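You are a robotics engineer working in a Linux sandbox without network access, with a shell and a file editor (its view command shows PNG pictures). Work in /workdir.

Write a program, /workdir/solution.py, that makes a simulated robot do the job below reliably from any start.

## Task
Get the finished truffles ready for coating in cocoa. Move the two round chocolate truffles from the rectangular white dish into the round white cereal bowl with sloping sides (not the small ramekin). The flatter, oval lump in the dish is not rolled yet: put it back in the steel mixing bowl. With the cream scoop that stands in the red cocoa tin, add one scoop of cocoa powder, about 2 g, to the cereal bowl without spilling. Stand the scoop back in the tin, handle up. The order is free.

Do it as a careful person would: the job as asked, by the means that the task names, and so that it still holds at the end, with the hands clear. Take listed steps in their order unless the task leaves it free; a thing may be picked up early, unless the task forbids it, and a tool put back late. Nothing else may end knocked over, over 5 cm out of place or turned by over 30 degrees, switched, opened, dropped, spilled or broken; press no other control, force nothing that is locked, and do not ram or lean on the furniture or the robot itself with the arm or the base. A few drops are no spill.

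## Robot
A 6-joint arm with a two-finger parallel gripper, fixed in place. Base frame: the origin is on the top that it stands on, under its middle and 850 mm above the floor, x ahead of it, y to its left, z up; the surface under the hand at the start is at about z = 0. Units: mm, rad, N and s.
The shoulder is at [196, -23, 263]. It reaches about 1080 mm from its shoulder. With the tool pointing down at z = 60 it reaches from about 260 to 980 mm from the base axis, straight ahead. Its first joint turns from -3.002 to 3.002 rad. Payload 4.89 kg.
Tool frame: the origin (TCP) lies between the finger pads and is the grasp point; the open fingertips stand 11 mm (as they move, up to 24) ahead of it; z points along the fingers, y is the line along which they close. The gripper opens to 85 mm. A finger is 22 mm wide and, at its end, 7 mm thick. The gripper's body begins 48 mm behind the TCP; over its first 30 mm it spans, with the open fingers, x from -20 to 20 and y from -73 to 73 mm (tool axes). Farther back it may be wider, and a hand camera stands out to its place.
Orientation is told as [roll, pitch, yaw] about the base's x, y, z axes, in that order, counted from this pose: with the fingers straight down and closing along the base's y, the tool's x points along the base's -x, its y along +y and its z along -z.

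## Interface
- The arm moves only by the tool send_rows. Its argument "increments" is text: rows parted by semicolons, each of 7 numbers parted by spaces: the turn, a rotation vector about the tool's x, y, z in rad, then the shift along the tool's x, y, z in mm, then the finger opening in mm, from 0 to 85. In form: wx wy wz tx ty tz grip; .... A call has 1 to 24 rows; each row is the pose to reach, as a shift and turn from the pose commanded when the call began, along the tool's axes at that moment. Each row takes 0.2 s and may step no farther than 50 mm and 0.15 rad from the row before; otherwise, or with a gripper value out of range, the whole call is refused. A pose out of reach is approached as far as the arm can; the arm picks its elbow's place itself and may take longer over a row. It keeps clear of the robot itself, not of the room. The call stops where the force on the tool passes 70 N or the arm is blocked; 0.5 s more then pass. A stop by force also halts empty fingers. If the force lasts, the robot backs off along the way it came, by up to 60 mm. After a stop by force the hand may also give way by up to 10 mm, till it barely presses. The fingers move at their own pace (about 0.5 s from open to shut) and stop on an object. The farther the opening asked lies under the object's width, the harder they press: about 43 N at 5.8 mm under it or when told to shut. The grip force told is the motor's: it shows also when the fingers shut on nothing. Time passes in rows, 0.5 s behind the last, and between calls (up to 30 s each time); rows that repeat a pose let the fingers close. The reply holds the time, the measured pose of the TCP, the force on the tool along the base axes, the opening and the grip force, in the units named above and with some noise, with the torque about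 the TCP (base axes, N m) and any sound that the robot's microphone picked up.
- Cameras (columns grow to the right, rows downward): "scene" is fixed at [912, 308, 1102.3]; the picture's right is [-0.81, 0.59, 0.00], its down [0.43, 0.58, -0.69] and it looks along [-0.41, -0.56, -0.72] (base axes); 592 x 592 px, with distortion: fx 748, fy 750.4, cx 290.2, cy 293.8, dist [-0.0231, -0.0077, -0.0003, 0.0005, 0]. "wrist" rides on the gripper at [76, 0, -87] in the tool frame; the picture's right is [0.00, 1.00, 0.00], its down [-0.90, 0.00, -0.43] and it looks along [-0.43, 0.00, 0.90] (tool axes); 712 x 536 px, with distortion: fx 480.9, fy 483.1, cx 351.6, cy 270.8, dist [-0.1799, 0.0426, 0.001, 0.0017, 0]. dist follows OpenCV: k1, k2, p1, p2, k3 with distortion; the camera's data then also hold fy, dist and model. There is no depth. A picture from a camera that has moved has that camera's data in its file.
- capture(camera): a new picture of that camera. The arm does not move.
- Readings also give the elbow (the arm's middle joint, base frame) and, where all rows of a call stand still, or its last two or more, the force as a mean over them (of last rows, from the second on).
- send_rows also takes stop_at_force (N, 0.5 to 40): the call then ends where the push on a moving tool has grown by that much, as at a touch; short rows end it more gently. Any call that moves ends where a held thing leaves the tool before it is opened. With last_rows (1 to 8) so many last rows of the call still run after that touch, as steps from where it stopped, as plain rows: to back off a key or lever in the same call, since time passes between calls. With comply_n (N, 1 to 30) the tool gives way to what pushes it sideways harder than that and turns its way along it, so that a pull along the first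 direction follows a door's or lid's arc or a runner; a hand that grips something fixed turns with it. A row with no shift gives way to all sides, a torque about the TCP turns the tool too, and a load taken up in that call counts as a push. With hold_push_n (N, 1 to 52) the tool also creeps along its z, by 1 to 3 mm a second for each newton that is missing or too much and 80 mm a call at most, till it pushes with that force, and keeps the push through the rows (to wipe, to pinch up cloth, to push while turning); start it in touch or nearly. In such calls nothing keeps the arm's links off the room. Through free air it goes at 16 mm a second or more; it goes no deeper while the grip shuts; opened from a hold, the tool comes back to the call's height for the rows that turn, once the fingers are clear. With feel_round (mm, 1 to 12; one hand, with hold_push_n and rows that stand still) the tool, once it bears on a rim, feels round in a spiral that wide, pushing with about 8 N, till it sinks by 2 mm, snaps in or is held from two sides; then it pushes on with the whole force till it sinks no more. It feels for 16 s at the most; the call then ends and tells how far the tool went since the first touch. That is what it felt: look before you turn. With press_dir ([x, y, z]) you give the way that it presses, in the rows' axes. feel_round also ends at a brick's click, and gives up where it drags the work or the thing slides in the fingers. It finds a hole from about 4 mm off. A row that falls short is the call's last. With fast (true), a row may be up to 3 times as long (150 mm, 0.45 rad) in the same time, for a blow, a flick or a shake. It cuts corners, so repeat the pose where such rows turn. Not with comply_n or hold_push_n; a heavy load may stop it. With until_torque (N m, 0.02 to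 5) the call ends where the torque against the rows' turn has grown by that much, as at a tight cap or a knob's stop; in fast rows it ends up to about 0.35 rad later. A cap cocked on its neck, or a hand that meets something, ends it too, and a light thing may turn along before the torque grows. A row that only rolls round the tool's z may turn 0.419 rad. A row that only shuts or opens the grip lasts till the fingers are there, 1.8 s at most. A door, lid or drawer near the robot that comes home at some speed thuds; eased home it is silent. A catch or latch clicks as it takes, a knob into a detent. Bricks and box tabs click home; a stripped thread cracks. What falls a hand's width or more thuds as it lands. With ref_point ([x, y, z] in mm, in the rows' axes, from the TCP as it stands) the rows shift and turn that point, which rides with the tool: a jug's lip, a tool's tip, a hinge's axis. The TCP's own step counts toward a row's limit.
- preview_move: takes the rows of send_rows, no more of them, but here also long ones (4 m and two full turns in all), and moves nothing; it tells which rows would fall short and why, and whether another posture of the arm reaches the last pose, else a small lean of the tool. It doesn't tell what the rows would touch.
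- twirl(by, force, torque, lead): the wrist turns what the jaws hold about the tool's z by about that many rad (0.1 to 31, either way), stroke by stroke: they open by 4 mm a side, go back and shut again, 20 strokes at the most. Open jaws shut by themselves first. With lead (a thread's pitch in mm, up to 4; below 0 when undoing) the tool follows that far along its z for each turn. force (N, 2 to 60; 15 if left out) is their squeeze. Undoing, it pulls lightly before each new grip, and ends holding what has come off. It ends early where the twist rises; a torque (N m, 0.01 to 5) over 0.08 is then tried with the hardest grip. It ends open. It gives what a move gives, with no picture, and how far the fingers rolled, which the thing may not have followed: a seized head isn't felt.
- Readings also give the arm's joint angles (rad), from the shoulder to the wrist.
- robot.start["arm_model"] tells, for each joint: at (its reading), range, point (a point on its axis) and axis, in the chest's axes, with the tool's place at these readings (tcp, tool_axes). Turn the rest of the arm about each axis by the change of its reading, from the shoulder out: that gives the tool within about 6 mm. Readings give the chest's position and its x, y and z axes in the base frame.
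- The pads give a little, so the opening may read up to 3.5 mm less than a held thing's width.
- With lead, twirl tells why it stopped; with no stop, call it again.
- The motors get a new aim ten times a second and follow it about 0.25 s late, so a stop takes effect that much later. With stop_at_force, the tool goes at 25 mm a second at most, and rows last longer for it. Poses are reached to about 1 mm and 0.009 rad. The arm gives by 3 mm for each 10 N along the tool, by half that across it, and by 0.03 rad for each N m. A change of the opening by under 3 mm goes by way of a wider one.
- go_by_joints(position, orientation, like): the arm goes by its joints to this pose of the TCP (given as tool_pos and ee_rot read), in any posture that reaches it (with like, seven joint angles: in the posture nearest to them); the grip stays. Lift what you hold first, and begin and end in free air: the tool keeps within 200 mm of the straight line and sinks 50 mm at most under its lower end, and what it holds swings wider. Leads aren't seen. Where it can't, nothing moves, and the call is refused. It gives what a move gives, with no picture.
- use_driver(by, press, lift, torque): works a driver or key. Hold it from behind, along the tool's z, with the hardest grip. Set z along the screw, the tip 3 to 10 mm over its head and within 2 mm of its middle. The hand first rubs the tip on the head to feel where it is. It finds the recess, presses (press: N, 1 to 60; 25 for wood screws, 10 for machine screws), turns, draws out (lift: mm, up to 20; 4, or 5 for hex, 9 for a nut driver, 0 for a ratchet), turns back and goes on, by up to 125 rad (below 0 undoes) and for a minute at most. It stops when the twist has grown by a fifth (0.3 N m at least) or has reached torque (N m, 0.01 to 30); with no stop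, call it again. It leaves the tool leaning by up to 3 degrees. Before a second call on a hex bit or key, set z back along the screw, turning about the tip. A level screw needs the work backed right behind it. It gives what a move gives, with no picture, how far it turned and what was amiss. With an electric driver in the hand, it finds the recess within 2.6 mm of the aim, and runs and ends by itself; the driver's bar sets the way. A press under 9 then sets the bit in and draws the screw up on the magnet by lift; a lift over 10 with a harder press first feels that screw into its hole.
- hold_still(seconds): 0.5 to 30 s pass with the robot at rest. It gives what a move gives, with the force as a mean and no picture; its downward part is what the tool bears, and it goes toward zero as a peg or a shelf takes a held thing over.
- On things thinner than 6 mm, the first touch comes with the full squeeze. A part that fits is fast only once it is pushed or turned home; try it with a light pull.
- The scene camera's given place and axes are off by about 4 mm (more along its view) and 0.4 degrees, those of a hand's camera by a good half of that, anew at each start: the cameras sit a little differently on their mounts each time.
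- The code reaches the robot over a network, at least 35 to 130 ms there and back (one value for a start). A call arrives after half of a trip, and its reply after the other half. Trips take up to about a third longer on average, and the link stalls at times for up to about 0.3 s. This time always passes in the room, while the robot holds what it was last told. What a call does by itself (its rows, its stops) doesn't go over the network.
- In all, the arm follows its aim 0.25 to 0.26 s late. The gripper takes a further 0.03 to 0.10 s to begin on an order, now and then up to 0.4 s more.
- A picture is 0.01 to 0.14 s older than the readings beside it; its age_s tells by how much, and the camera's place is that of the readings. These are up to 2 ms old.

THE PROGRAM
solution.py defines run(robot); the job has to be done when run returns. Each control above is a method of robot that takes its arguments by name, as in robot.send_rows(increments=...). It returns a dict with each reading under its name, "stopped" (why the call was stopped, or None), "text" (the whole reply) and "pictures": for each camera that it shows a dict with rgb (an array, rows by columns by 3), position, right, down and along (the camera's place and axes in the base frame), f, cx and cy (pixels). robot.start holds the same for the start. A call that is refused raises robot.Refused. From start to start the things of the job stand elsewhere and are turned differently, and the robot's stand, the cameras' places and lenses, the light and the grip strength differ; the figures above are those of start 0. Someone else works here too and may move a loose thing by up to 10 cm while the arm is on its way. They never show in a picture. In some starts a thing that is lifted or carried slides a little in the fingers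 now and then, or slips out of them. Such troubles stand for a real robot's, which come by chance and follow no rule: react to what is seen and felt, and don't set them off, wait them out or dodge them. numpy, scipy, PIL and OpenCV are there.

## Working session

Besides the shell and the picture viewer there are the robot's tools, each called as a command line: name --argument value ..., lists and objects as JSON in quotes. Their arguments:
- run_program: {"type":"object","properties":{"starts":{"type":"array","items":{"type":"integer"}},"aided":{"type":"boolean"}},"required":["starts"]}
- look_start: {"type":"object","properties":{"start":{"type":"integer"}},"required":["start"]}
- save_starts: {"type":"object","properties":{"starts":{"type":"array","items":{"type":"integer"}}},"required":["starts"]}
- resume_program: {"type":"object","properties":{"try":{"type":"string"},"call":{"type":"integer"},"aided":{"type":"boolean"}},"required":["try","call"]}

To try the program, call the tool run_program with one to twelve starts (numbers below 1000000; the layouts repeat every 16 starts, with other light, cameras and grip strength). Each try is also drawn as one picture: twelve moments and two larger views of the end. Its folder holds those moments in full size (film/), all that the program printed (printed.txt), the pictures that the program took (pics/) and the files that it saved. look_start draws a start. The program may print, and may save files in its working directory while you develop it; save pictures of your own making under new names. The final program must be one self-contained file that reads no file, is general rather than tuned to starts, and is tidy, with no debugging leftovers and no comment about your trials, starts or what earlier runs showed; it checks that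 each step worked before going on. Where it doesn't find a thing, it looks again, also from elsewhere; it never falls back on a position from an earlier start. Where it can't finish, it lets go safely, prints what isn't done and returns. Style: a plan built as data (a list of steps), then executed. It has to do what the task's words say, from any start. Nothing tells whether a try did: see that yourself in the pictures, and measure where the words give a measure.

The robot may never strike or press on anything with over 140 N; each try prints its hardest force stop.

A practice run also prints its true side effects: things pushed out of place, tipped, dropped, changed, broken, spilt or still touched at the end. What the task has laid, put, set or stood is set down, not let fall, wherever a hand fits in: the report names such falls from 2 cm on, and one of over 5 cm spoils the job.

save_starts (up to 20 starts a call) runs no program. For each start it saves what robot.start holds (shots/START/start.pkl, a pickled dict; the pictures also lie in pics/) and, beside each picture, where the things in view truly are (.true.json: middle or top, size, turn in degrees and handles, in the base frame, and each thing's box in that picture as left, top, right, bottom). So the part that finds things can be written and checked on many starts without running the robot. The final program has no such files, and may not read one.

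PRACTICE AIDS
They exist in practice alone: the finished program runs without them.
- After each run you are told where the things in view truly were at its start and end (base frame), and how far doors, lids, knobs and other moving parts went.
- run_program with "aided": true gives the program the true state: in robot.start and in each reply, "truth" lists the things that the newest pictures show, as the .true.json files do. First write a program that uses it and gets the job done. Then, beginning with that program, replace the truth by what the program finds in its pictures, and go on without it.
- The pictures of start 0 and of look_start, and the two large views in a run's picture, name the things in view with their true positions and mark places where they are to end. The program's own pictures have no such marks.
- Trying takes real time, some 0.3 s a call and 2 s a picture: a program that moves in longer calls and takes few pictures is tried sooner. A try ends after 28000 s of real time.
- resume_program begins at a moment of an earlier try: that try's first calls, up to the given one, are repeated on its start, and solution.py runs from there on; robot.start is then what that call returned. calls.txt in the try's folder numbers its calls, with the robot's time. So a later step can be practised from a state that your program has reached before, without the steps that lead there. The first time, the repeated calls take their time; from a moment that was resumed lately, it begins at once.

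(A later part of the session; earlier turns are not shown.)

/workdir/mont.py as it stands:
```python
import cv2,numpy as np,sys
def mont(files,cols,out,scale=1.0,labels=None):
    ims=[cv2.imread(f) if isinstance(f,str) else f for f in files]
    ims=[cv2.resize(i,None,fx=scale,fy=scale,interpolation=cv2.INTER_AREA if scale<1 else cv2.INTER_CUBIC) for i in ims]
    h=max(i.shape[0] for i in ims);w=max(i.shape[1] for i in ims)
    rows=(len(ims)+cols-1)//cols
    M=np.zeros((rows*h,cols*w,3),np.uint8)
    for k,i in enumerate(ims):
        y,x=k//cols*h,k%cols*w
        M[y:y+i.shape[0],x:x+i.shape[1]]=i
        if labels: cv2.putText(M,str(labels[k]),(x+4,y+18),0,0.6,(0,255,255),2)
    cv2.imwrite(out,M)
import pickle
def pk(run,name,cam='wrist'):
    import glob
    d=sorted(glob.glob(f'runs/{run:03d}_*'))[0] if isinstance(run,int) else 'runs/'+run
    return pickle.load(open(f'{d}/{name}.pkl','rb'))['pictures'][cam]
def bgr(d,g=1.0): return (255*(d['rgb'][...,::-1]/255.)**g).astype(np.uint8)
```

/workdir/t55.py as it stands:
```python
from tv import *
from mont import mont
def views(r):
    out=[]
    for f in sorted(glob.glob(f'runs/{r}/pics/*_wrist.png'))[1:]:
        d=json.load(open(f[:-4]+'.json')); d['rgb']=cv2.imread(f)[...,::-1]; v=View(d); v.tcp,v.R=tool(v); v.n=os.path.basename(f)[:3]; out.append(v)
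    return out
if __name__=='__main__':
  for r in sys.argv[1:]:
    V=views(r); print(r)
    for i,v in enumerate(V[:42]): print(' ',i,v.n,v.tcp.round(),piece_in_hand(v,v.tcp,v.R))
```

```bash
cd /workdir && cp solution.py v/solution_051.py && cat t58.py && python3 t58.py 051 && cp v/a.png v/bowls051.png && cat t59.py
```

```text
from t55 import *
o=[];lab=[]
for d in sorted(glob.glob(f'runs/{sys.argv[1]}_start*'),key=lambda d:int(d.split('start')[1])):
    v=views(d[5:])[-1]; b=find_vessel(v,BOWL,v.tcp[:2],120)
    ps=find_pieces(v,b.xy,23,50)
    o.append(np.ascontiguousarray((255*(v.sample(square(b.xy,16,62,0.45))[0]/255)**0.75)[::-1,:,::-1].astype(np.uint8)))
    lab.append(d.split('start')[1]+' '+' '.join('%.0fx%.0f'%(p.length,p.width) for p in ps))
mont(o,4,'v/a.png',1.0,lab)
from t55 import *
o=[];lab=[]
for d in sorted(glob.glob(f'runs/{sys.argv[1]}_start*'),key=lambda d:int(d.split('start')[1])):
    V=views(d[5:]); hs=[]; ims=[]
    for v in V:
        roll=np.degrees(np.arccos(-v.R[2,2]))
        if 325<v.tcp[2]<345 and 10<roll<20:
            c=find_cup(v,v.tcp,v.R,np.array([1,1.1,162.]))
            hs.append(None if c is None else int(heap_on_cup(v,v.tcp,v.R,c))); ims.append(im(v)[140:250,300:410])
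    A=[]
    for v in V:
        if 190<v.tcp[2]<205 and v.tcp[0]>500 and v.R[2,2]<-0.99:
            b=find_vessel(v,BOWL,v.tcp[:2],60)
            if b: A.append(int(brown_area(v,b)))
    print(d[5:],hs,A[-2:]); o+=[ims[0],ims[-2]]
mont(o[::2]+o[1::2],len(o)//2,'v/a.png')
```

View /workdir/v/bowls051.png

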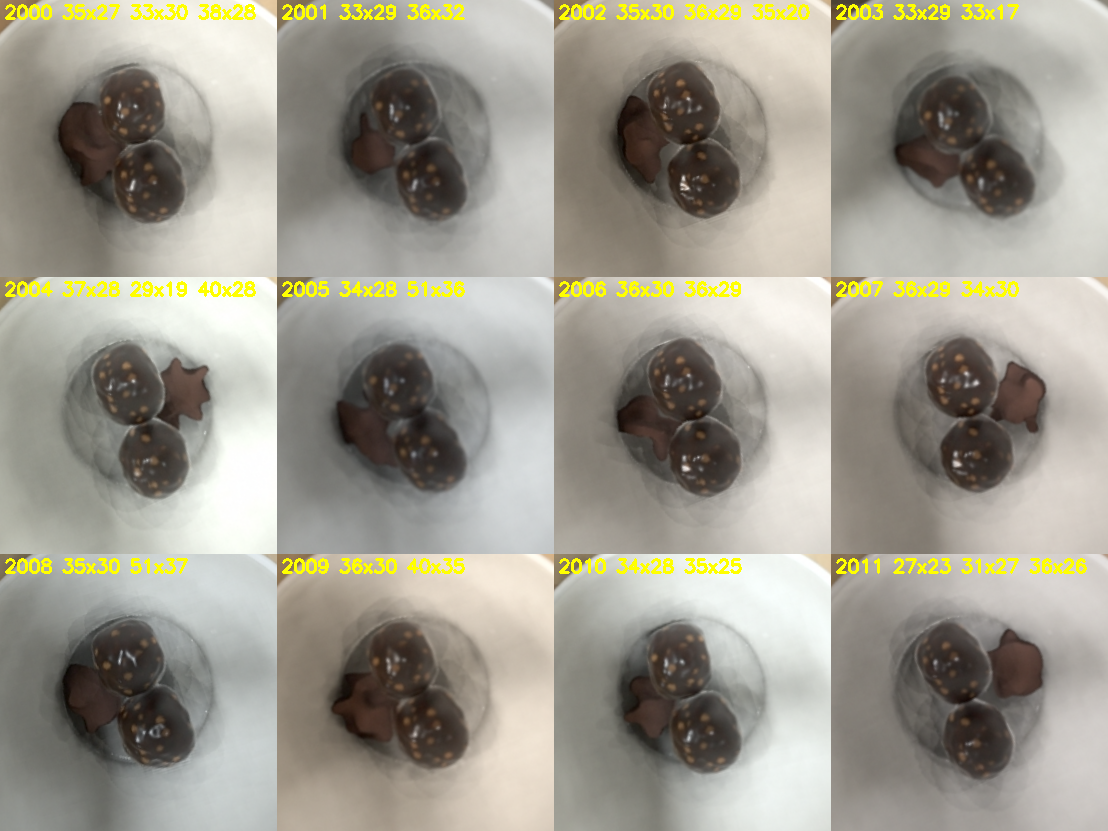

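```bash
cd /workdir && python3 t59.py 051 && cp v/a.png v/heaps051.png; cat t56.py; cat runs/051_start2007/calls.txt | head -50 | cut -c1-150
```

```text
051_start2000 [138, 151, 156, 162, 149, 169, 204, 204, 0] [1600, 2414]
051_start2001 [180, 141, 158, 135, 117, 118, 0] [1324, 1894]
051_start2002 [162, 159, 191, 188, 165, 143, 140, 0] [1521, 2302]
051_start2003 [172, 177, 195, 129, 128, 0] [1410, 1997]
051_start2004 [145, 160, 165, 174, 205, 146, 146, 0] [1318, 1857]
051_start2005 [178, 121, 132, 131, 102, 111, 0] [1354, 2111]
051_start2006 [153, 91, 91, 0] [1422, 2143]
051_start2007 [172, 155, 178, 147, 162, 132, 132, 0] [1452, 2027]
051_start2008 [156, 174, 113, 113, 0] [1569, 2392]
051_start2009 [162, 180, 185, 198, 166, 169, 195, 199, 0] [1492, 2331]
051_start2010 [185, 119, 85, 86, 0] [1523, 2143]
051_start2011 [160, 177, 168, 147, 154, 90, 96, 0] [1430, 1886]
from t55 import *
o=[];lab=[]
for r in sys.argv[1:]:
    V=views(r)
    for i in range(1,len(V)-2):
        v=V[i]
        if V[i-1].tcp[2]<40 and 100<v.tcp[2]<125 and piece_in_hand(v,v.tcp,v.R) is None:
            for w in V[i-1:i+3]: o.append(im(w)[60:500,100:620].copy()); lab.append(f'{r[9:]} {w.n} z{w.tcp[2]:.0f}')
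mont(o,4,'v/a.png',0.7,lab)
1 4.8 s send_rows
2 4.8 s capture
3 9.8 s send_rows
4 9.9 s capture
5 15.3 s send_rows
6 17.0 s send_rows
7 17.1 s capture
8 19.5 s send_rows
9 19.5 s capture
10 21.7 s send_rows
11 21.7 s capture
12 22.9 s send_rows
13 25.5 s send_rows
14 25.8 s capture
15 28.1 s send_rows
16 28.2 s capture
17 29.8 s send_rows
18 31.9 s send_rows
19 32.0 s capture
20 33.1 s send_rows
21 34.5 s send_rows
22 34.6 s capture
23 35.9 s send_rows
24 37.9 s send_rows
25 38.0 s capture
26 40.1 s send_rows
27 40.1 s capture
28 41.4 s send_rows
29 44.1 s send_rows
30 44.1 s capture
31 46.5 s send_rows
32 46.6 s capture
33 47.9 s send_rows
34 50.1 s send_rows
35 50.1 s capture
36 54.9 s send_rows
37 55.0 s capture
38 56.8 s send_rows
39 56.8 s capture
40 62.2 s send_rows
41 63.2 s send_rows
42 64.6 s send_rows
43 66.6 s send_rows
44 67.9 s send_rows
45 69.3 s send_rows
46 70.8 s send_rows
47 70.9 s capture
48 74.1 s send_rows
49 74.2 s capture
50 76.8 s send_rows/workdir/t59.py:6: RuntimeWarning: invalid value encountered in arccos
  roll=np.degrees(np.arccos(-v.R[2,2]))
```

View /workdir/v/heaps051.png

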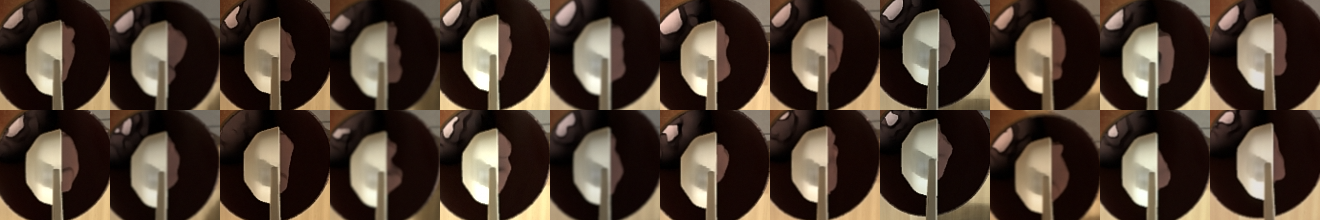

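View /workdir/runs/051_start2007/film.png

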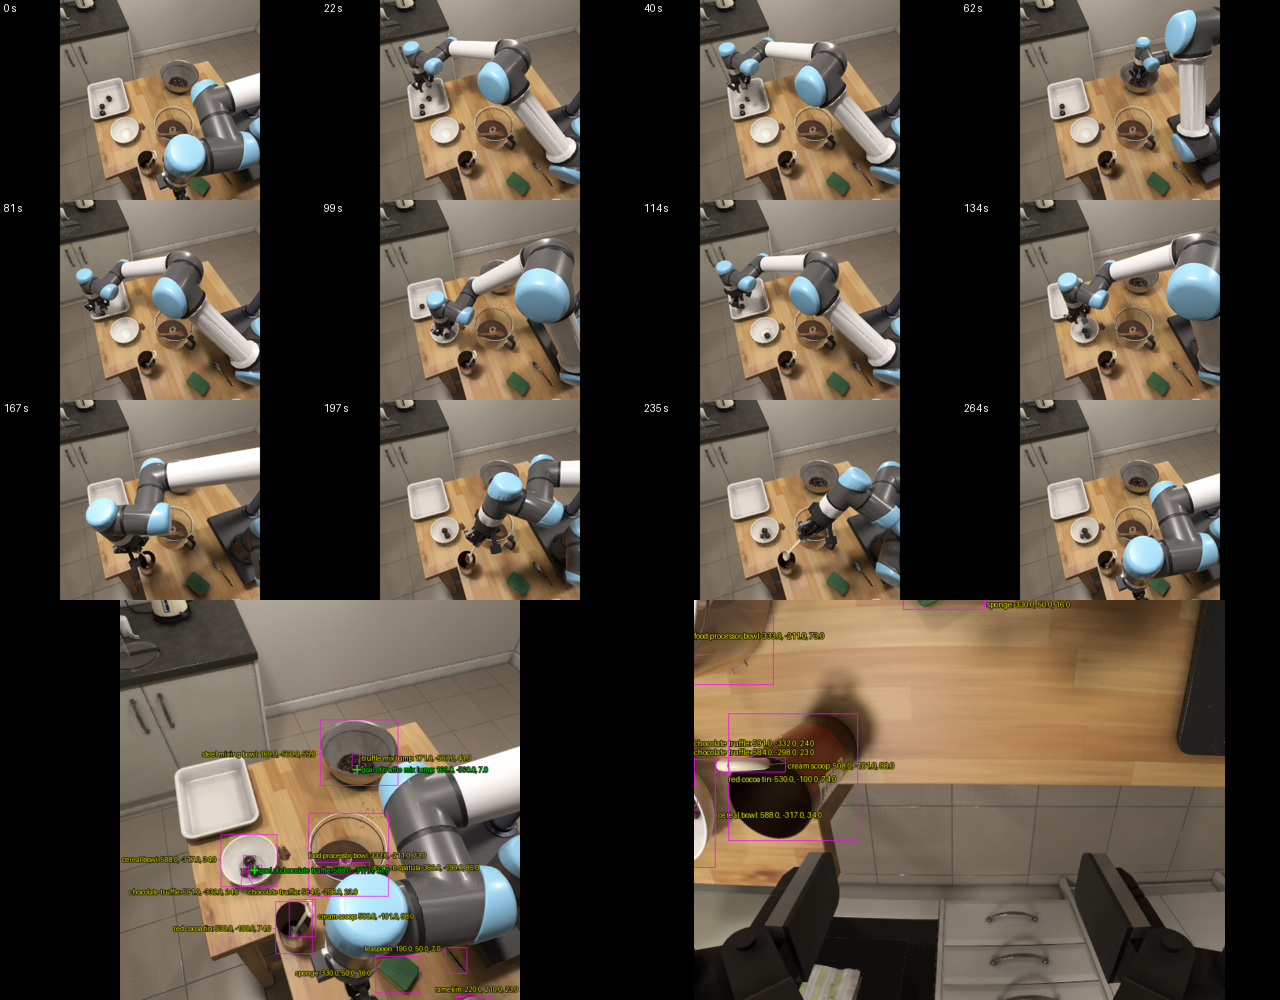

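```bash
cd /workdir && python3 t56.py 051_start2007 && cp v/a.png v/miss2007.png
```

```text
run 043 (324-335) 12/12; dose kept; PLAIN build from run 044 on (starts 1000+)
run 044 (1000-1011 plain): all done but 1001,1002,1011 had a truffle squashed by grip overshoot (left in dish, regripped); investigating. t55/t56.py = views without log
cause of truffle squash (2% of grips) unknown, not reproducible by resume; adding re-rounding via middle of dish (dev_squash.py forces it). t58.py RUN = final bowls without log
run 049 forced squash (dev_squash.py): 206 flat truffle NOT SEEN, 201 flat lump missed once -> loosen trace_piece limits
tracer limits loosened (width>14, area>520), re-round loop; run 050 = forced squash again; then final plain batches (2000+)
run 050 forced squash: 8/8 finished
```

View /workdir/v/miss2007.png

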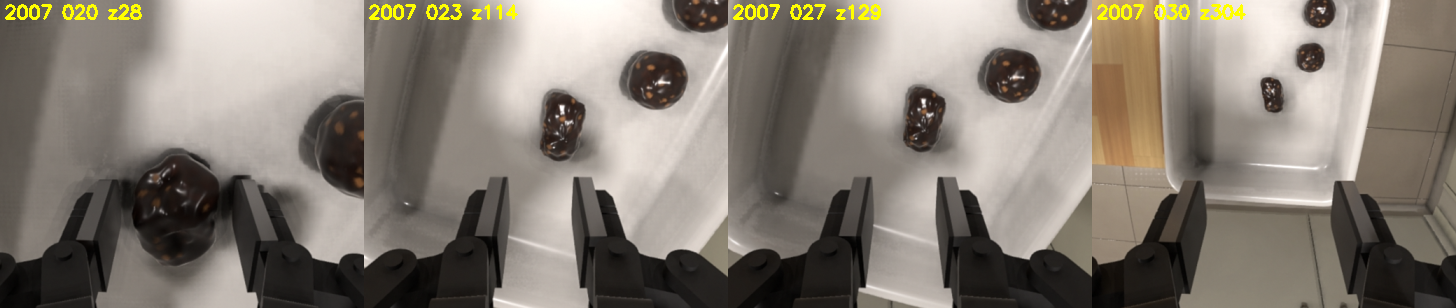

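run_program --starts '[2012,2013,2014,2015,2016,2017,2018,2019,2020,2021,2022,2023]'

```text
start 2012: the program ran to its end; ended at 271 s after 164 calls; force stops 0; side effects: none; picture: runs/052_start2012/film.png
truly, at the start (base frame, mm): chocolate truffle middle [688.0, -487.0, 20.0]; cereal bowl middle [587.0, -306.0, 34.0], turned -104.0 degrees; chocolate truffle middle [683.0, -537.0, 21.0]; truffle mix lump middle [633.0, -586.0, 16.0]; steel mixing bowl middle [298.0, -585.0, 55.0], turned -70.0 degrees; cream scoop middle [507.0, -100.0, 96.0], turned 180.0 degrees; red cocoa tin middle [530.0, -100.0, 74.0], turned -90.0 degrees; chocolate truffle mix middle [301.0, -586.0, 17.0]; food processor bowl middle [333.0, -211.0, 73.0], turned -155.0 degrees; wooden spatula middle [367.0, -199.0, 85.0], turned 10.0 degrees
truly, at the end (base frame, mm): chocolate truffle middle [594.0, -320.0, 23.0]; cereal bowl middle [587.0, -306.0, 34.0], turned -105.0 degrees; chocolate truffle middle [583.0, -289.0, 24.0]; truffle mix lump middle [299.0, -587.0, 39.0]; steel mixing bowl middle [298.0, -585.0, 55.0], turned -70.0 degrees; cream scoop middle [507.0, -102.0, 98.0], turned -177.0 degrees; red cocoa tin middle [530.0, -100.0, 74.0], turned -90.0 degrees; chocolate truffle mix middle [301.0, -586.0, 16.0]; food processor bowl middle [333.0, -211.0, 73.0], turned -155.0 degrees; wooden spatula middle [367.0, -199.0, 85.0], turned 10.0 degrees
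All done.

start 2013: the program ran to its end; ended at 282 s after 184 calls; force stops 0; side effects: none; picture: runs/052_start2013/film.png
truly, at the start (base frame, mm): chocolate truffle middle [688.0, -488.0, 20.0]; cereal bowl middle [597.0, -264.0, 34.0], turned 133.0 degrees; chocolate truffle middle [683.0, -538.0, 21.0]; truffle mix lump middle [633.0, -586.0, 16.0]; steel mixing bowl middle [313.0, -552.0, 55.0], turned -67.0 degrees; cream scoop middle [507.0, -100.0, 96.0], turned 180.0 degrees; red cocoa tin middle [530.0, -100.0, 74.0], turned -90.0 degrees; sponge middle [330.0, 50.0, 16.0]
truly, at the end (base frame, mm): chocolate truffle middle [593.0, -248.0, 23.0]; cereal bowl middle [597.0, -264.0, 34.0], turned 133.0 degrees; chocolate truffle middle [602.0, -281.0, 24.0]; truffle mix lump middle [323.0, -566.0, 37.0]; steel mixing bowl middle [313.0, -552.0, 55.0], turned -67.0 degrees; cream scoop middle [508.0, -101.0, 99.0], turned -177.0 degrees; red cocoa tin middle [530.0, -100.0, 74.0], turned -90.0 degrees; sponge middle [330.0, 50.0, 16.0]
put the lump back in the mixing bowl: the piece is not in the fingers
All done.

start 2014: the program ran to its end; ended at 223 s after 137 calls; force stops 0; side effects: none; picture: runs/052_start2014/film.png
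truly, at the start (base frame, mm): chocolate truffle middle [688.0, -487.0, 20.0]; cereal bowl middle [571.0, -263.0, 34.0], turned 99.0 degrees; chocolate truffle middle [683.0, -537.0, 21.0]; truffle mix lump middle [633.0, -586.0, 16.0]; steel mixing bowl middle [316.0, -599.0, 55.0], turned -101.0 degrees; cream scoop middle [507.0, -100.0, 96.0], turned 180.0 degrees; red cocoa tin middle [530.0, -100.0, 74.0], turned -90.0 degrees; cocoa tin top [530.0, -100.0, 4.0], turned -90.0 degrees; wooden spatula middle [367.0, -199.0, 85.0], turned 10.0 degrees; food processor bowl middle [333.0, -211.0, 73.0], turned -155.0 degrees; chocolate truffle mix middle [318.0, -601.0, 17.0]
truly, at the end (base frame, mm): chocolate truffle middle [564.0, -246.0, 23.0]; cereal bowl middle [571.0, -263.0, 34.0], turned 98.0 degrees; chocolate truffle middle [575.0, -280.0, 24.0]; truffle mix lump middle [319.0, -599.0, 39.0]; steel mixing bowl middle [316.0, -599.0, 55.0], turned -101.0 degrees; cream scoop middle [508.0, -100.0, 98.0], turned -180.0 degrees; red cocoa tin middle [530.0, -100.0, 74.0], turned -90.0 degrees; cocoa tin top [530.0, -100.0, 4.0], turned -90.0 degrees; wooden spatula middle [367.0, -199.0, 85.0], turned 10.0 degrees; food processor bowl middle [333.0, -211.0, 73.0], turned -155.0 degrees; chocolate truffle mix middle [318.0, -601.0, 16.0]
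All done.

start 2015: the program ran to its end; ended at 241 s after 151 calls; force stops 0; side effects: none; picture: runs/052_start2015/film.png
truly, at the start (base frame, mm): chocolate truffle middle [688.0, -488.0, 20.0]; cereal bowl middle [647.0, -324.0, 34.0], turned -80.0 degrees; chocolate truffle middle [683.0, -538.0, 21.0]; truffle mix lump middle [633.0, -586.0, 16.0]; steel mixing bowl middle [165.0, -553.0, 55.0], turned 97.0 degrees; cream scoop middle [507.0, -100.0, 96.0], turned 180.0 degrees; red cocoa tin middle [530.0, -100.0, 74.0], turned -90.0 degrees; sponge middle [330.0, 50.0, 16.0]; ramekin middle [220.0, 210.0, 23.0], turned -90.0 degrees; wooden spatula middle [366.0, -199.0, 85.0], turned 10.0 degrees; kitchen scale tare button middle [334.0, 355.0, 19.0], slid to -0.0 (shut 0.0, open 2.0); teaspoon middle [190.0, 50.0, 7.0], turned -75.0 degrees; kitchen scale middle [420.0, 410.0, 9.0], turned -90.0 degrees
truly, at the end (base frame, mm): chocolate truffle middle [654.0, -342.0, 23.0]; cereal bowl middle [647.0, -324.0, 34.0], turned -80.0 degrees; chocolate truffle middle [642.0, -308.0, 24.0]; truffle mix lump middle [167.0, -567.0, 38.0]; steel mixing bowl middle [165.0, -553.0, 55.0], turned 97.0 degrees; cream scoop middle [509.0, -101.0, 98.0], turned -179.0 degrees; red cocoa tin middle [530.0, -100.0, 74.0], turned -90.0 degrees; sponge middle [330.0, 50.0, 16.0]; ramekin middle [220.0, 210.0, 23.0], turned -90.0 degrees; wooden spatula middle [366.0, -199.0, 85.0], turned 10.0 degrees; kitchen scale tare button middle [334.0, 355.0, 19.0], slid to -0.0 (shut 0.0, open 2.0); teaspoon middle [190.0, 50.0, 7.0], turned -75.0 degrees; kitchen scale middle [420.0, 410.0, 9.0], turned -90.0 degrees
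truly, parts that move: kitchen scale tare button slides from 0 (shut) to 2 (open) mm: -0 at the start, -0 to -0 on the way, -0 at the end
All done.

start 2016: the program ran to its end; ended at 219 s after 136 calls; force stops 0; side effects: none; picture: runs/052_start2016/film.png
truly, at the start (base frame, mm): chocolate truffle middle [688.0, -538.0, 20.0]; cereal bowl middle [636.0, -379.0, 34.0], turned 5.0 degrees; chocolate truffle middle [683.0, -588.0, 21.0]; truffle mix lump middle [633.0, -636.0, 16.0]; steel mixing bowl middle [248.0, -574.0, 55.0], turned 80.0 degrees; cream scoop middle [507.0, -150.0, 96.0], turned 180.0 degrees; red cocoa tin middle [530.0, -150.0, 74.0], turned -90.0 degrees; wooden spatula middle [366.0, -249.0, 85.0], turned 10.0 degrees; food processor bowl middle [333.0, -261.0, 73.0], turned -155.0 degrees; sponge middle [330.0, 0.0, 16.0]
truly, at the end (base frame, mm): chocolate truffle middle [638.0, -394.0, 23.0]; cereal bowl middle [636.0, -379.0, 34.0], turned 5.0 degrees; chocolate truffle middle [634.0, -360.0, 24.0]; truffle mix lump middle [246.0, -584.0, 38.0]; steel mixing bowl middle [248.0, -574.0, 55.0], turned 80.0 degrees; cream scoop middle [508.0, -148.0, 98.0], turned 175.0 degrees; red cocoa tin middle [530.0, -150.0, 74.0], turned -90.0 degrees; wooden spatula middle [366.0, -249.0, 85.0], turned 10.0 degrees; food processor bowl middle [333.0, -261.0, 73.0], turned -155.0 degrees; sponge middle [330.0, 0.0, 16.0]
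All done.

start 2017: the program ran to its end; ended at 232 s after 147 calls; force stops 0; side effects: none; picture: runs/052_start2017/film.png
truly, at the start (base frame, mm): chocolate truffle middle [688.0, -537.0, 20.0]; cereal bowl middle [686.0, -288.0, 34.0], turned -8.0 degrees; chocolate truffle middle [683.0, -587.0, 21.0]; truffle mix lump middle [633.0, -636.0, 16.0]; steel mixing bowl middle [280.0, -658.0, 55.0], turned 179.0 degrees; cream scoop middle [507.0, -150.0, 96.0], turned 180.0 degrees; red cocoa tin middle [530.0, -150.0, 74.0], turned -90.0 degrees; chocolate truffle mix middle [278.0, -661.0, 17.0]; food processor bowl middle [333.0, -261.0, 73.0], turned -155.0 degrees; wooden spatula middle [367.0, -249.0, 85.0], turned 10.0 degrees
truly, at the end (base frame, mm): chocolate truffle middle [693.0, -301.0, 23.0]; cereal bowl middle [686.0, -288.0, 34.0], turned -8.0 degrees; chocolate truffle middle [678.0, -270.0, 24.0]; truffle mix lump middle [277.0, -659.0, 39.0]; steel mixing bowl middle [280.0, -658.0, 55.0], turned 179.0 degrees; cream scoop middle [508.0, -150.0, 99.0], turned -179.0 degrees; red cocoa tin middle [530.0, -150.0, 74.0], turned -90.0 degrees; chocolate truffle mix middle [278.0, -660.0, 16.0]; food processor bowl middle [333.0, -261.0, 73.0], turned -155.0 degrees; wooden spatula middle [367.0, -249.0, 85.0], turned 10.0 degrees
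All done.

start 2018: the program ran to its end; ended at 269 s after 174 calls; force stops 0; side effects: none; picture: runs/052_start2018/film.png
truly, at the start (base frame, mm): chocolate truffle middle [688.0, -488.0, 20.0]; cereal bowl middle [628.0, -304.0, 34.0], turned -97.0 degrees; chocolate truffle middle [683.0, -538.0, 21.0]; truffle mix lump middle [633.0, -586.0, 16.0]; steel mixing bowl middle [151.0, -516.0, 55.0], turned 85.0 degrees; cream scoop middle [507.0, -100.0, 96.0], turned 180.0 degrees; red cocoa tin middle [530.0, -100.0, 74.0], turned -90.0 degrees; cocoa tin top [530.0, -100.0, 4.0], turned -90.0 degrees
truly, at the end (base frame, mm): chocolate truffle middle [655.0, -261.0, 23.0]; cereal bowl middle [651.0, -245.0, 34.0], turned -95.0 degrees; chocolate truffle middle [648.0, -229.0, 24.0]; truffle mix lump middle [154.0, -526.0, 37.0]; steel mixing bowl middle [151.0, -516.0, 55.0], turned 85.0 degrees; cream scoop middle [509.0, -101.0, 99.0], turned -179.0 degrees; red cocoa tin middle [530.0, -100.0, 74.0], turned -90.0 degrees; cocoa tin top [530.0, -100.0, 4.0], turned -90.0 degrees
move the first truffle to the cereal bowl: the hand met something over the bowl
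All done.

start 2019: the program ran to its end; ended at 237 s after 149 calls; force stops 0; side effects: none; picture: runs/052_start2019/film.png
truly, at the start (base frame, mm): chocolate truffle middle [688.0, -538.0, 20.0]; cereal bowl middle [684.0, -234.0, 34.0], turned -177.0 degrees; chocolate truffle middle [683.0, -588.0, 21.0]; truffle mix lump middle [633.0, -636.0, 16.0]; steel mixing bowl middle [342.0, -577.0, 55.0], turned 94.0 degrees; cream scoop middle [507.0, -150.0, 96.0], turned 180.0 degrees; red cocoa tin middle [530.0, -150.0, 74.0], turned -90.0 degrees; wooden spatula middle [366.0, -249.0, 85.0], turned 10.0 degrees; food processor bowl middle [333.0, -261.0, 73.0], turned -155.0 degrees; chocolate truffle mix middle [339.0, -575.0, 17.0]
truly, at the end (base frame, mm): chocolate truffle middle [674.0, -218.0, 23.0]; cereal bowl middle [684.0, -234.0, 34.0], turned -177.0 degrees; chocolate truffle middle [692.0, -249.0, 24.0]; truffle mix lump middle [341.0, -588.0, 38.0]; steel mixing bowl middle [342.0, -577.0, 55.0], turned 94.0 degrees; cream scoop middle [507.0, -151.0, 99.0], turned -178.0 degrees; red cocoa tin middle [529.0, -150.0, 74.0], turned -90.0 degrees; wooden spatula middle [366.0, -249.0, 85.0], turned 10.0 degrees; food processor bowl middle [333.0, -261.0, 73.0], turned -155.0 degrees; chocolate truffle mix middle [339.0, -576.0, 16.0]
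All done.

start 2020: the program ran to its end; ended at 241 s after 150 calls; force stops 0; side effects: none; picture: runs/052_start2020/film.png
truly, at the start (base frame, mm): chocolate truffle middle [688.0, -437.0, 20.0]; cereal bowl middle [634.0, -244.0, 34.0], turned -19.0 degrees; chocolate truffle middle [683.0, -487.0, 21.0]; truffle mix lump middle [633.0, -536.0, 16.0]; steel mixing bowl middle [161.0, -498.0, 55.0], turned -23.0 degrees; cream scoop middle [507.0, -50.0, 96.0], turned 180.0 degrees; red cocoa tin middle [530.0, -50.0, 74.0], turned -90.0 degrees; wooden spatula middle [367.0, -149.0, 85.0], turned 10.0 degrees; food processor bowl middle [333.0, -161.0, 73.0], turned -155.0 degrees; white ceramic dish middle [637.0, -524.0, 26.0], turned -91.0 degrees
truly, at the end (base frame, mm): chocolate truffle middle [640.0, -260.0, 23.0]; cereal bowl middle [634.0, -244.0, 34.0], turned -19.0 degrees; chocolate truffle middle [629.0, -227.0, 24.0]; truffle mix lump middle [162.0, -504.0, 40.0]; steel mixing bowl middle [161.0, -498.0, 55.0], turned -23.0 degrees; cream scoop middle [508.0, -51.0, 99.0], turned -179.0 degrees; red cocoa tin middle [530.0, -50.0, 74.0], turned -90.0 degrees; wooden spatula middle [367.0, -149.0, 85.0], turned 10.0 degrees; food processor bowl middle [333.0, -161.0, 73.0], turned -155.0 degrees; white ceramic dish middle [637.0, -524.0, 26.0], turned -91.0 degrees
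All done.

start 2021: the program ran to its end; ended at 217 s after 139 calls; force stops 0; side effects: none; picture: runs/052_start2021/film.png
truly, at the start (base frame, mm): chocolate truffle middle [688.0, -438.0, 20.0]; cereal bowl middle [647.0, -232.0, 34.0], turned 53.0 degrees; chocolate truffle middle [683.0, -488.0, 21.0]; truffle mix lump middle [633.0, -536.0, 16.0]; steel mixing bowl middle [304.0, -524.0, 55.0], turned 94.0 degrees; cream scoop middle [507.0, -50.0, 96.0], turned 180.0 degrees; red cocoa tin middle [530.0, -50.0, 74.0], turned -90.0 degrees; sponge middle [330.0, 100.0, 16.0]; wooden spatula middle [366.0, -149.0, 85.0], turned 10.0 degrees; food processor bowl middle [333.0, -161.0, 73.0], turned -155.0 degrees; teaspoon middle [190.0, 100.0, 7.0], turned -75.0 degrees
truly, at the end (base frame, mm): chocolate truffle middle [656.0, -247.0, 23.0]; cereal bowl middle [647.0, -232.0, 34.0], turned 53.0 degrees; chocolate truffle middle [639.0, -216.0, 24.0]; truffle mix lump middle [302.0, -526.0, 40.0]; steel mixing bowl middle [304.0, -524.0, 55.0], turned 94.0 degrees; cream scoop middle [509.0, -50.0, 99.0], turned 179.0 degrees; red cocoa tin middle [530.0, -50.0, 74.0], turned -90.0 degrees; sponge middle [330.0, 100.0, 16.0]; wooden spatula middle [366.0, -149.0, 85.0], turned 10.0 degrees; food processor bowl middle [333.0, -161.0, 73.0], turned -155.0 degrees; teaspoon middle [190.0, 100.0, 7.0], turned -75.0 degrees
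All done.

start 2022: the program ran to its end; ended at 271 s after 161 calls; force stops 0; side effects: none; picture: runs/052_start2022/film.png
truly, at the start (base frame, mm): chocolate truffle middle [688.0, -487.0, 20.0]; cereal bowl middle [662.0, -291.0, 34.0], turned -153.0 degrees; chocolate truffle middle [683.0, -537.0, 21.0]; truffle mix lump middle [633.0, -586.0, 16.0]; steel mixing bowl middle [161.0, -523.0, 55.0], turned 172.0 degrees; cream scoop middle [507.0, -100.0, 96.0], turned 180.0 degrees; red cocoa tin middle [530.0, -100.0, 74.0], turned -90.0 degrees; chocolate truffle mix middle [159.0, -525.0, 17.0]
truly, at the end (base frame, mm): chocolate truffle middle [655.0, -275.0, 23.0]; cereal bowl middle [662.0, -291.0, 34.0], turned -154.0 degrees; chocolate truffle middle [667.0, -308.0, 24.0]; truffle mix lump middle [159.0, -530.0, 41.0]; steel mixing bowl middle [161.0, -523.0, 55.0], turned 172.0 degrees; cream scoop middle [507.0, -100.0, 99.0], turned -179.0 degrees; red cocoa tin middle [530.0, -100.0, 74.0], turned -90.0 degrees; chocolate truffle mix middle [159.0, -525.0, 16.0]
All done.

start 2023: the program ran to its end; ended at 231 s after 147 calls; force stops 0; side effects: none; picture: runs/052_start2023/film.png
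truly, at the start (base frame, mm): chocolate truffle middle [688.0, -487.0, 20.0]; cereal bowl middle [589.0, -316.0, 34.0], turned -106.0 degrees; chocolate truffle middle [683.0, -537.0, 21.0]; truffle mix lump middle [633.0, -586.0, 16.0]; steel mixing bowl middle [169.0, -560.0, 55.0], turned 145.0 degrees; cream scoop middle [507.0, -100.0, 96.0], turned 180.0 degrees; red cocoa tin middle [530.0, -100.0, 74.0], turned -90.0 degrees; chocolate truffle mix middle [166.0, -561.0, 17.0]; food processor bowl middle [333.0, -211.0, 73.0], turned -155.0 degrees; wooden spatula middle [367.0, -199.0, 85.0], turned 10.0 degrees
truly, at the end (base frame, mm): chocolate truffle middle [598.0, -334.0, 23.0]; cereal bowl middle [591.0, -317.0, 34.0], turned -104.0 degrees; chocolate truffle middle [585.0, -300.0, 24.0]; truffle mix lump middle [184.0, -565.0, 36.0]; steel mixing bowl middle [169.0, -560.0, 55.0], turned 145.0 degrees; cream scoop middle [509.0, -97.0, 99.0], turned 171.0 degrees; red cocoa tin middle [530.0, -100.0, 74.0], turned -90.0 degrees; chocolate truffle mix middle [166.0, -561.0, 16.0]; food processor bowl middle [333.0, -211.0, 73.0], turned -155.0 degrees; wooden spatula middle [367.0, -199.0, 85.0], turned 10.0 degrees
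All done.
```

```bash
cd /workdir; python3 t58.py 052 && cp v/a.png v/bowls052.png; python3 t59.py 052 2>/dev/null; cp v/a.png v/heaps052.png; python3 t56.py 052_start2013; cp v/a.png v/miss2013.png; cat t55.py; sed -n 55,95p runs/052_start2018/calls.txt; cat runs/052_start2018/printed.txt
```

```text
052_start2012 [165, 121, 111, 116, 134, 155, 176, 177, 0] [1416, 2187]
052_start2013 [139, 152, 158, 180, 191, 199, 143, 145, 0] [1934, 2497]
052_start2014 [191, 106, 109, 0] [1491, 2061]
052_start2015 [150, 150, 157, 175, 102, 97, 0] [1433, 1946]
052_start2016 [188, 108, 111, 0] [1533, 2252]
052_start2017 [191, 164, 195, 100, 100, 0] [1534, 2070]
052_start2018 [148, 154, 176, 181, 138, 154, 167, 163, 0] [1565, 2265]
052_start2019 [132, 153, 147, 172, 138, 140, 0] [1435, 2122]
052_start2020 [147, 156, 179, 193, 136, 131, 0] [1461, 2320]
052_start2021 [176, 180, 83, 79, 0] [1247, 1902]
052_start2022 [162, 144, 170, 157, 179, 172, 146, 147, 0] [1498, 2249]
052_start2023 [173, 140, 161, 80, 82, 0] [1416, 1930]
from tv import *
from mont import mont
def views(r):
    out=[]
    for f in sorted(glob.glob(f'runs/{r}/pics/*_wrist.png'))[1:]:
        d=json.load(open(f[:-4]+'.json')); d['rgb']=cv2.imread(f)[...,::-1]; v=View(d); v.tcp,v.R=tool(v); v.n=os.path.basename(f)[:3]; out.append(v)
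    return out
if __name__=='__main__':
  for r in sys.argv[1:]:
    V=views(r); print(r)
    for i,v in enumerate(V[:42]): print(' ',i,v.n,v.tcp.round(),piece_in_hand(v,v.tcp,v.R))
55 81.0 s capture
56 82.5 s send_rows
57 82.6 s capture
58 85.2 s send_rows
59 85.2 s capture
60 88.4 s send_rows
61 89.8 s send_rows
62 91.7 s send_rows
63 93.1 s send_rows
64 94.5 s send_rows
65 95.9 s send_rows
66 96.0 s capture
67 99.0 s send_rows
68 99.0 s capture
69 101.6 s send_rows
70 101.7 s capture
71 102.9 s send_rows
72 105.4 s send_rows
73 105.5 s capture
74 107.9 s send_rows
75 107.9 s capture
76 109.3 s send_rows
77 111.5 s send_rows
78 111.5 s capture
79 114.1 s send_rows
80 114.2 s capture
81 115.6 s send_rows
82 115.7 s capture
83 118.2 s send_rows
84 118.3 s capture
85 121.3 s send_rows
86 122.6 s send_rows
87 124.6 s send_rows
88 126.0 s send_rows
89 127.3 s send_rows
90 128.7 s send_rows
91 128.8 s capture
92 130.1 s send_rows
93 130.2 s capture
94 133.0 s send_rows
95 133.0 s capture
move the first truffle to the cereal bowl: the hand met something over the bowl
All done.
```

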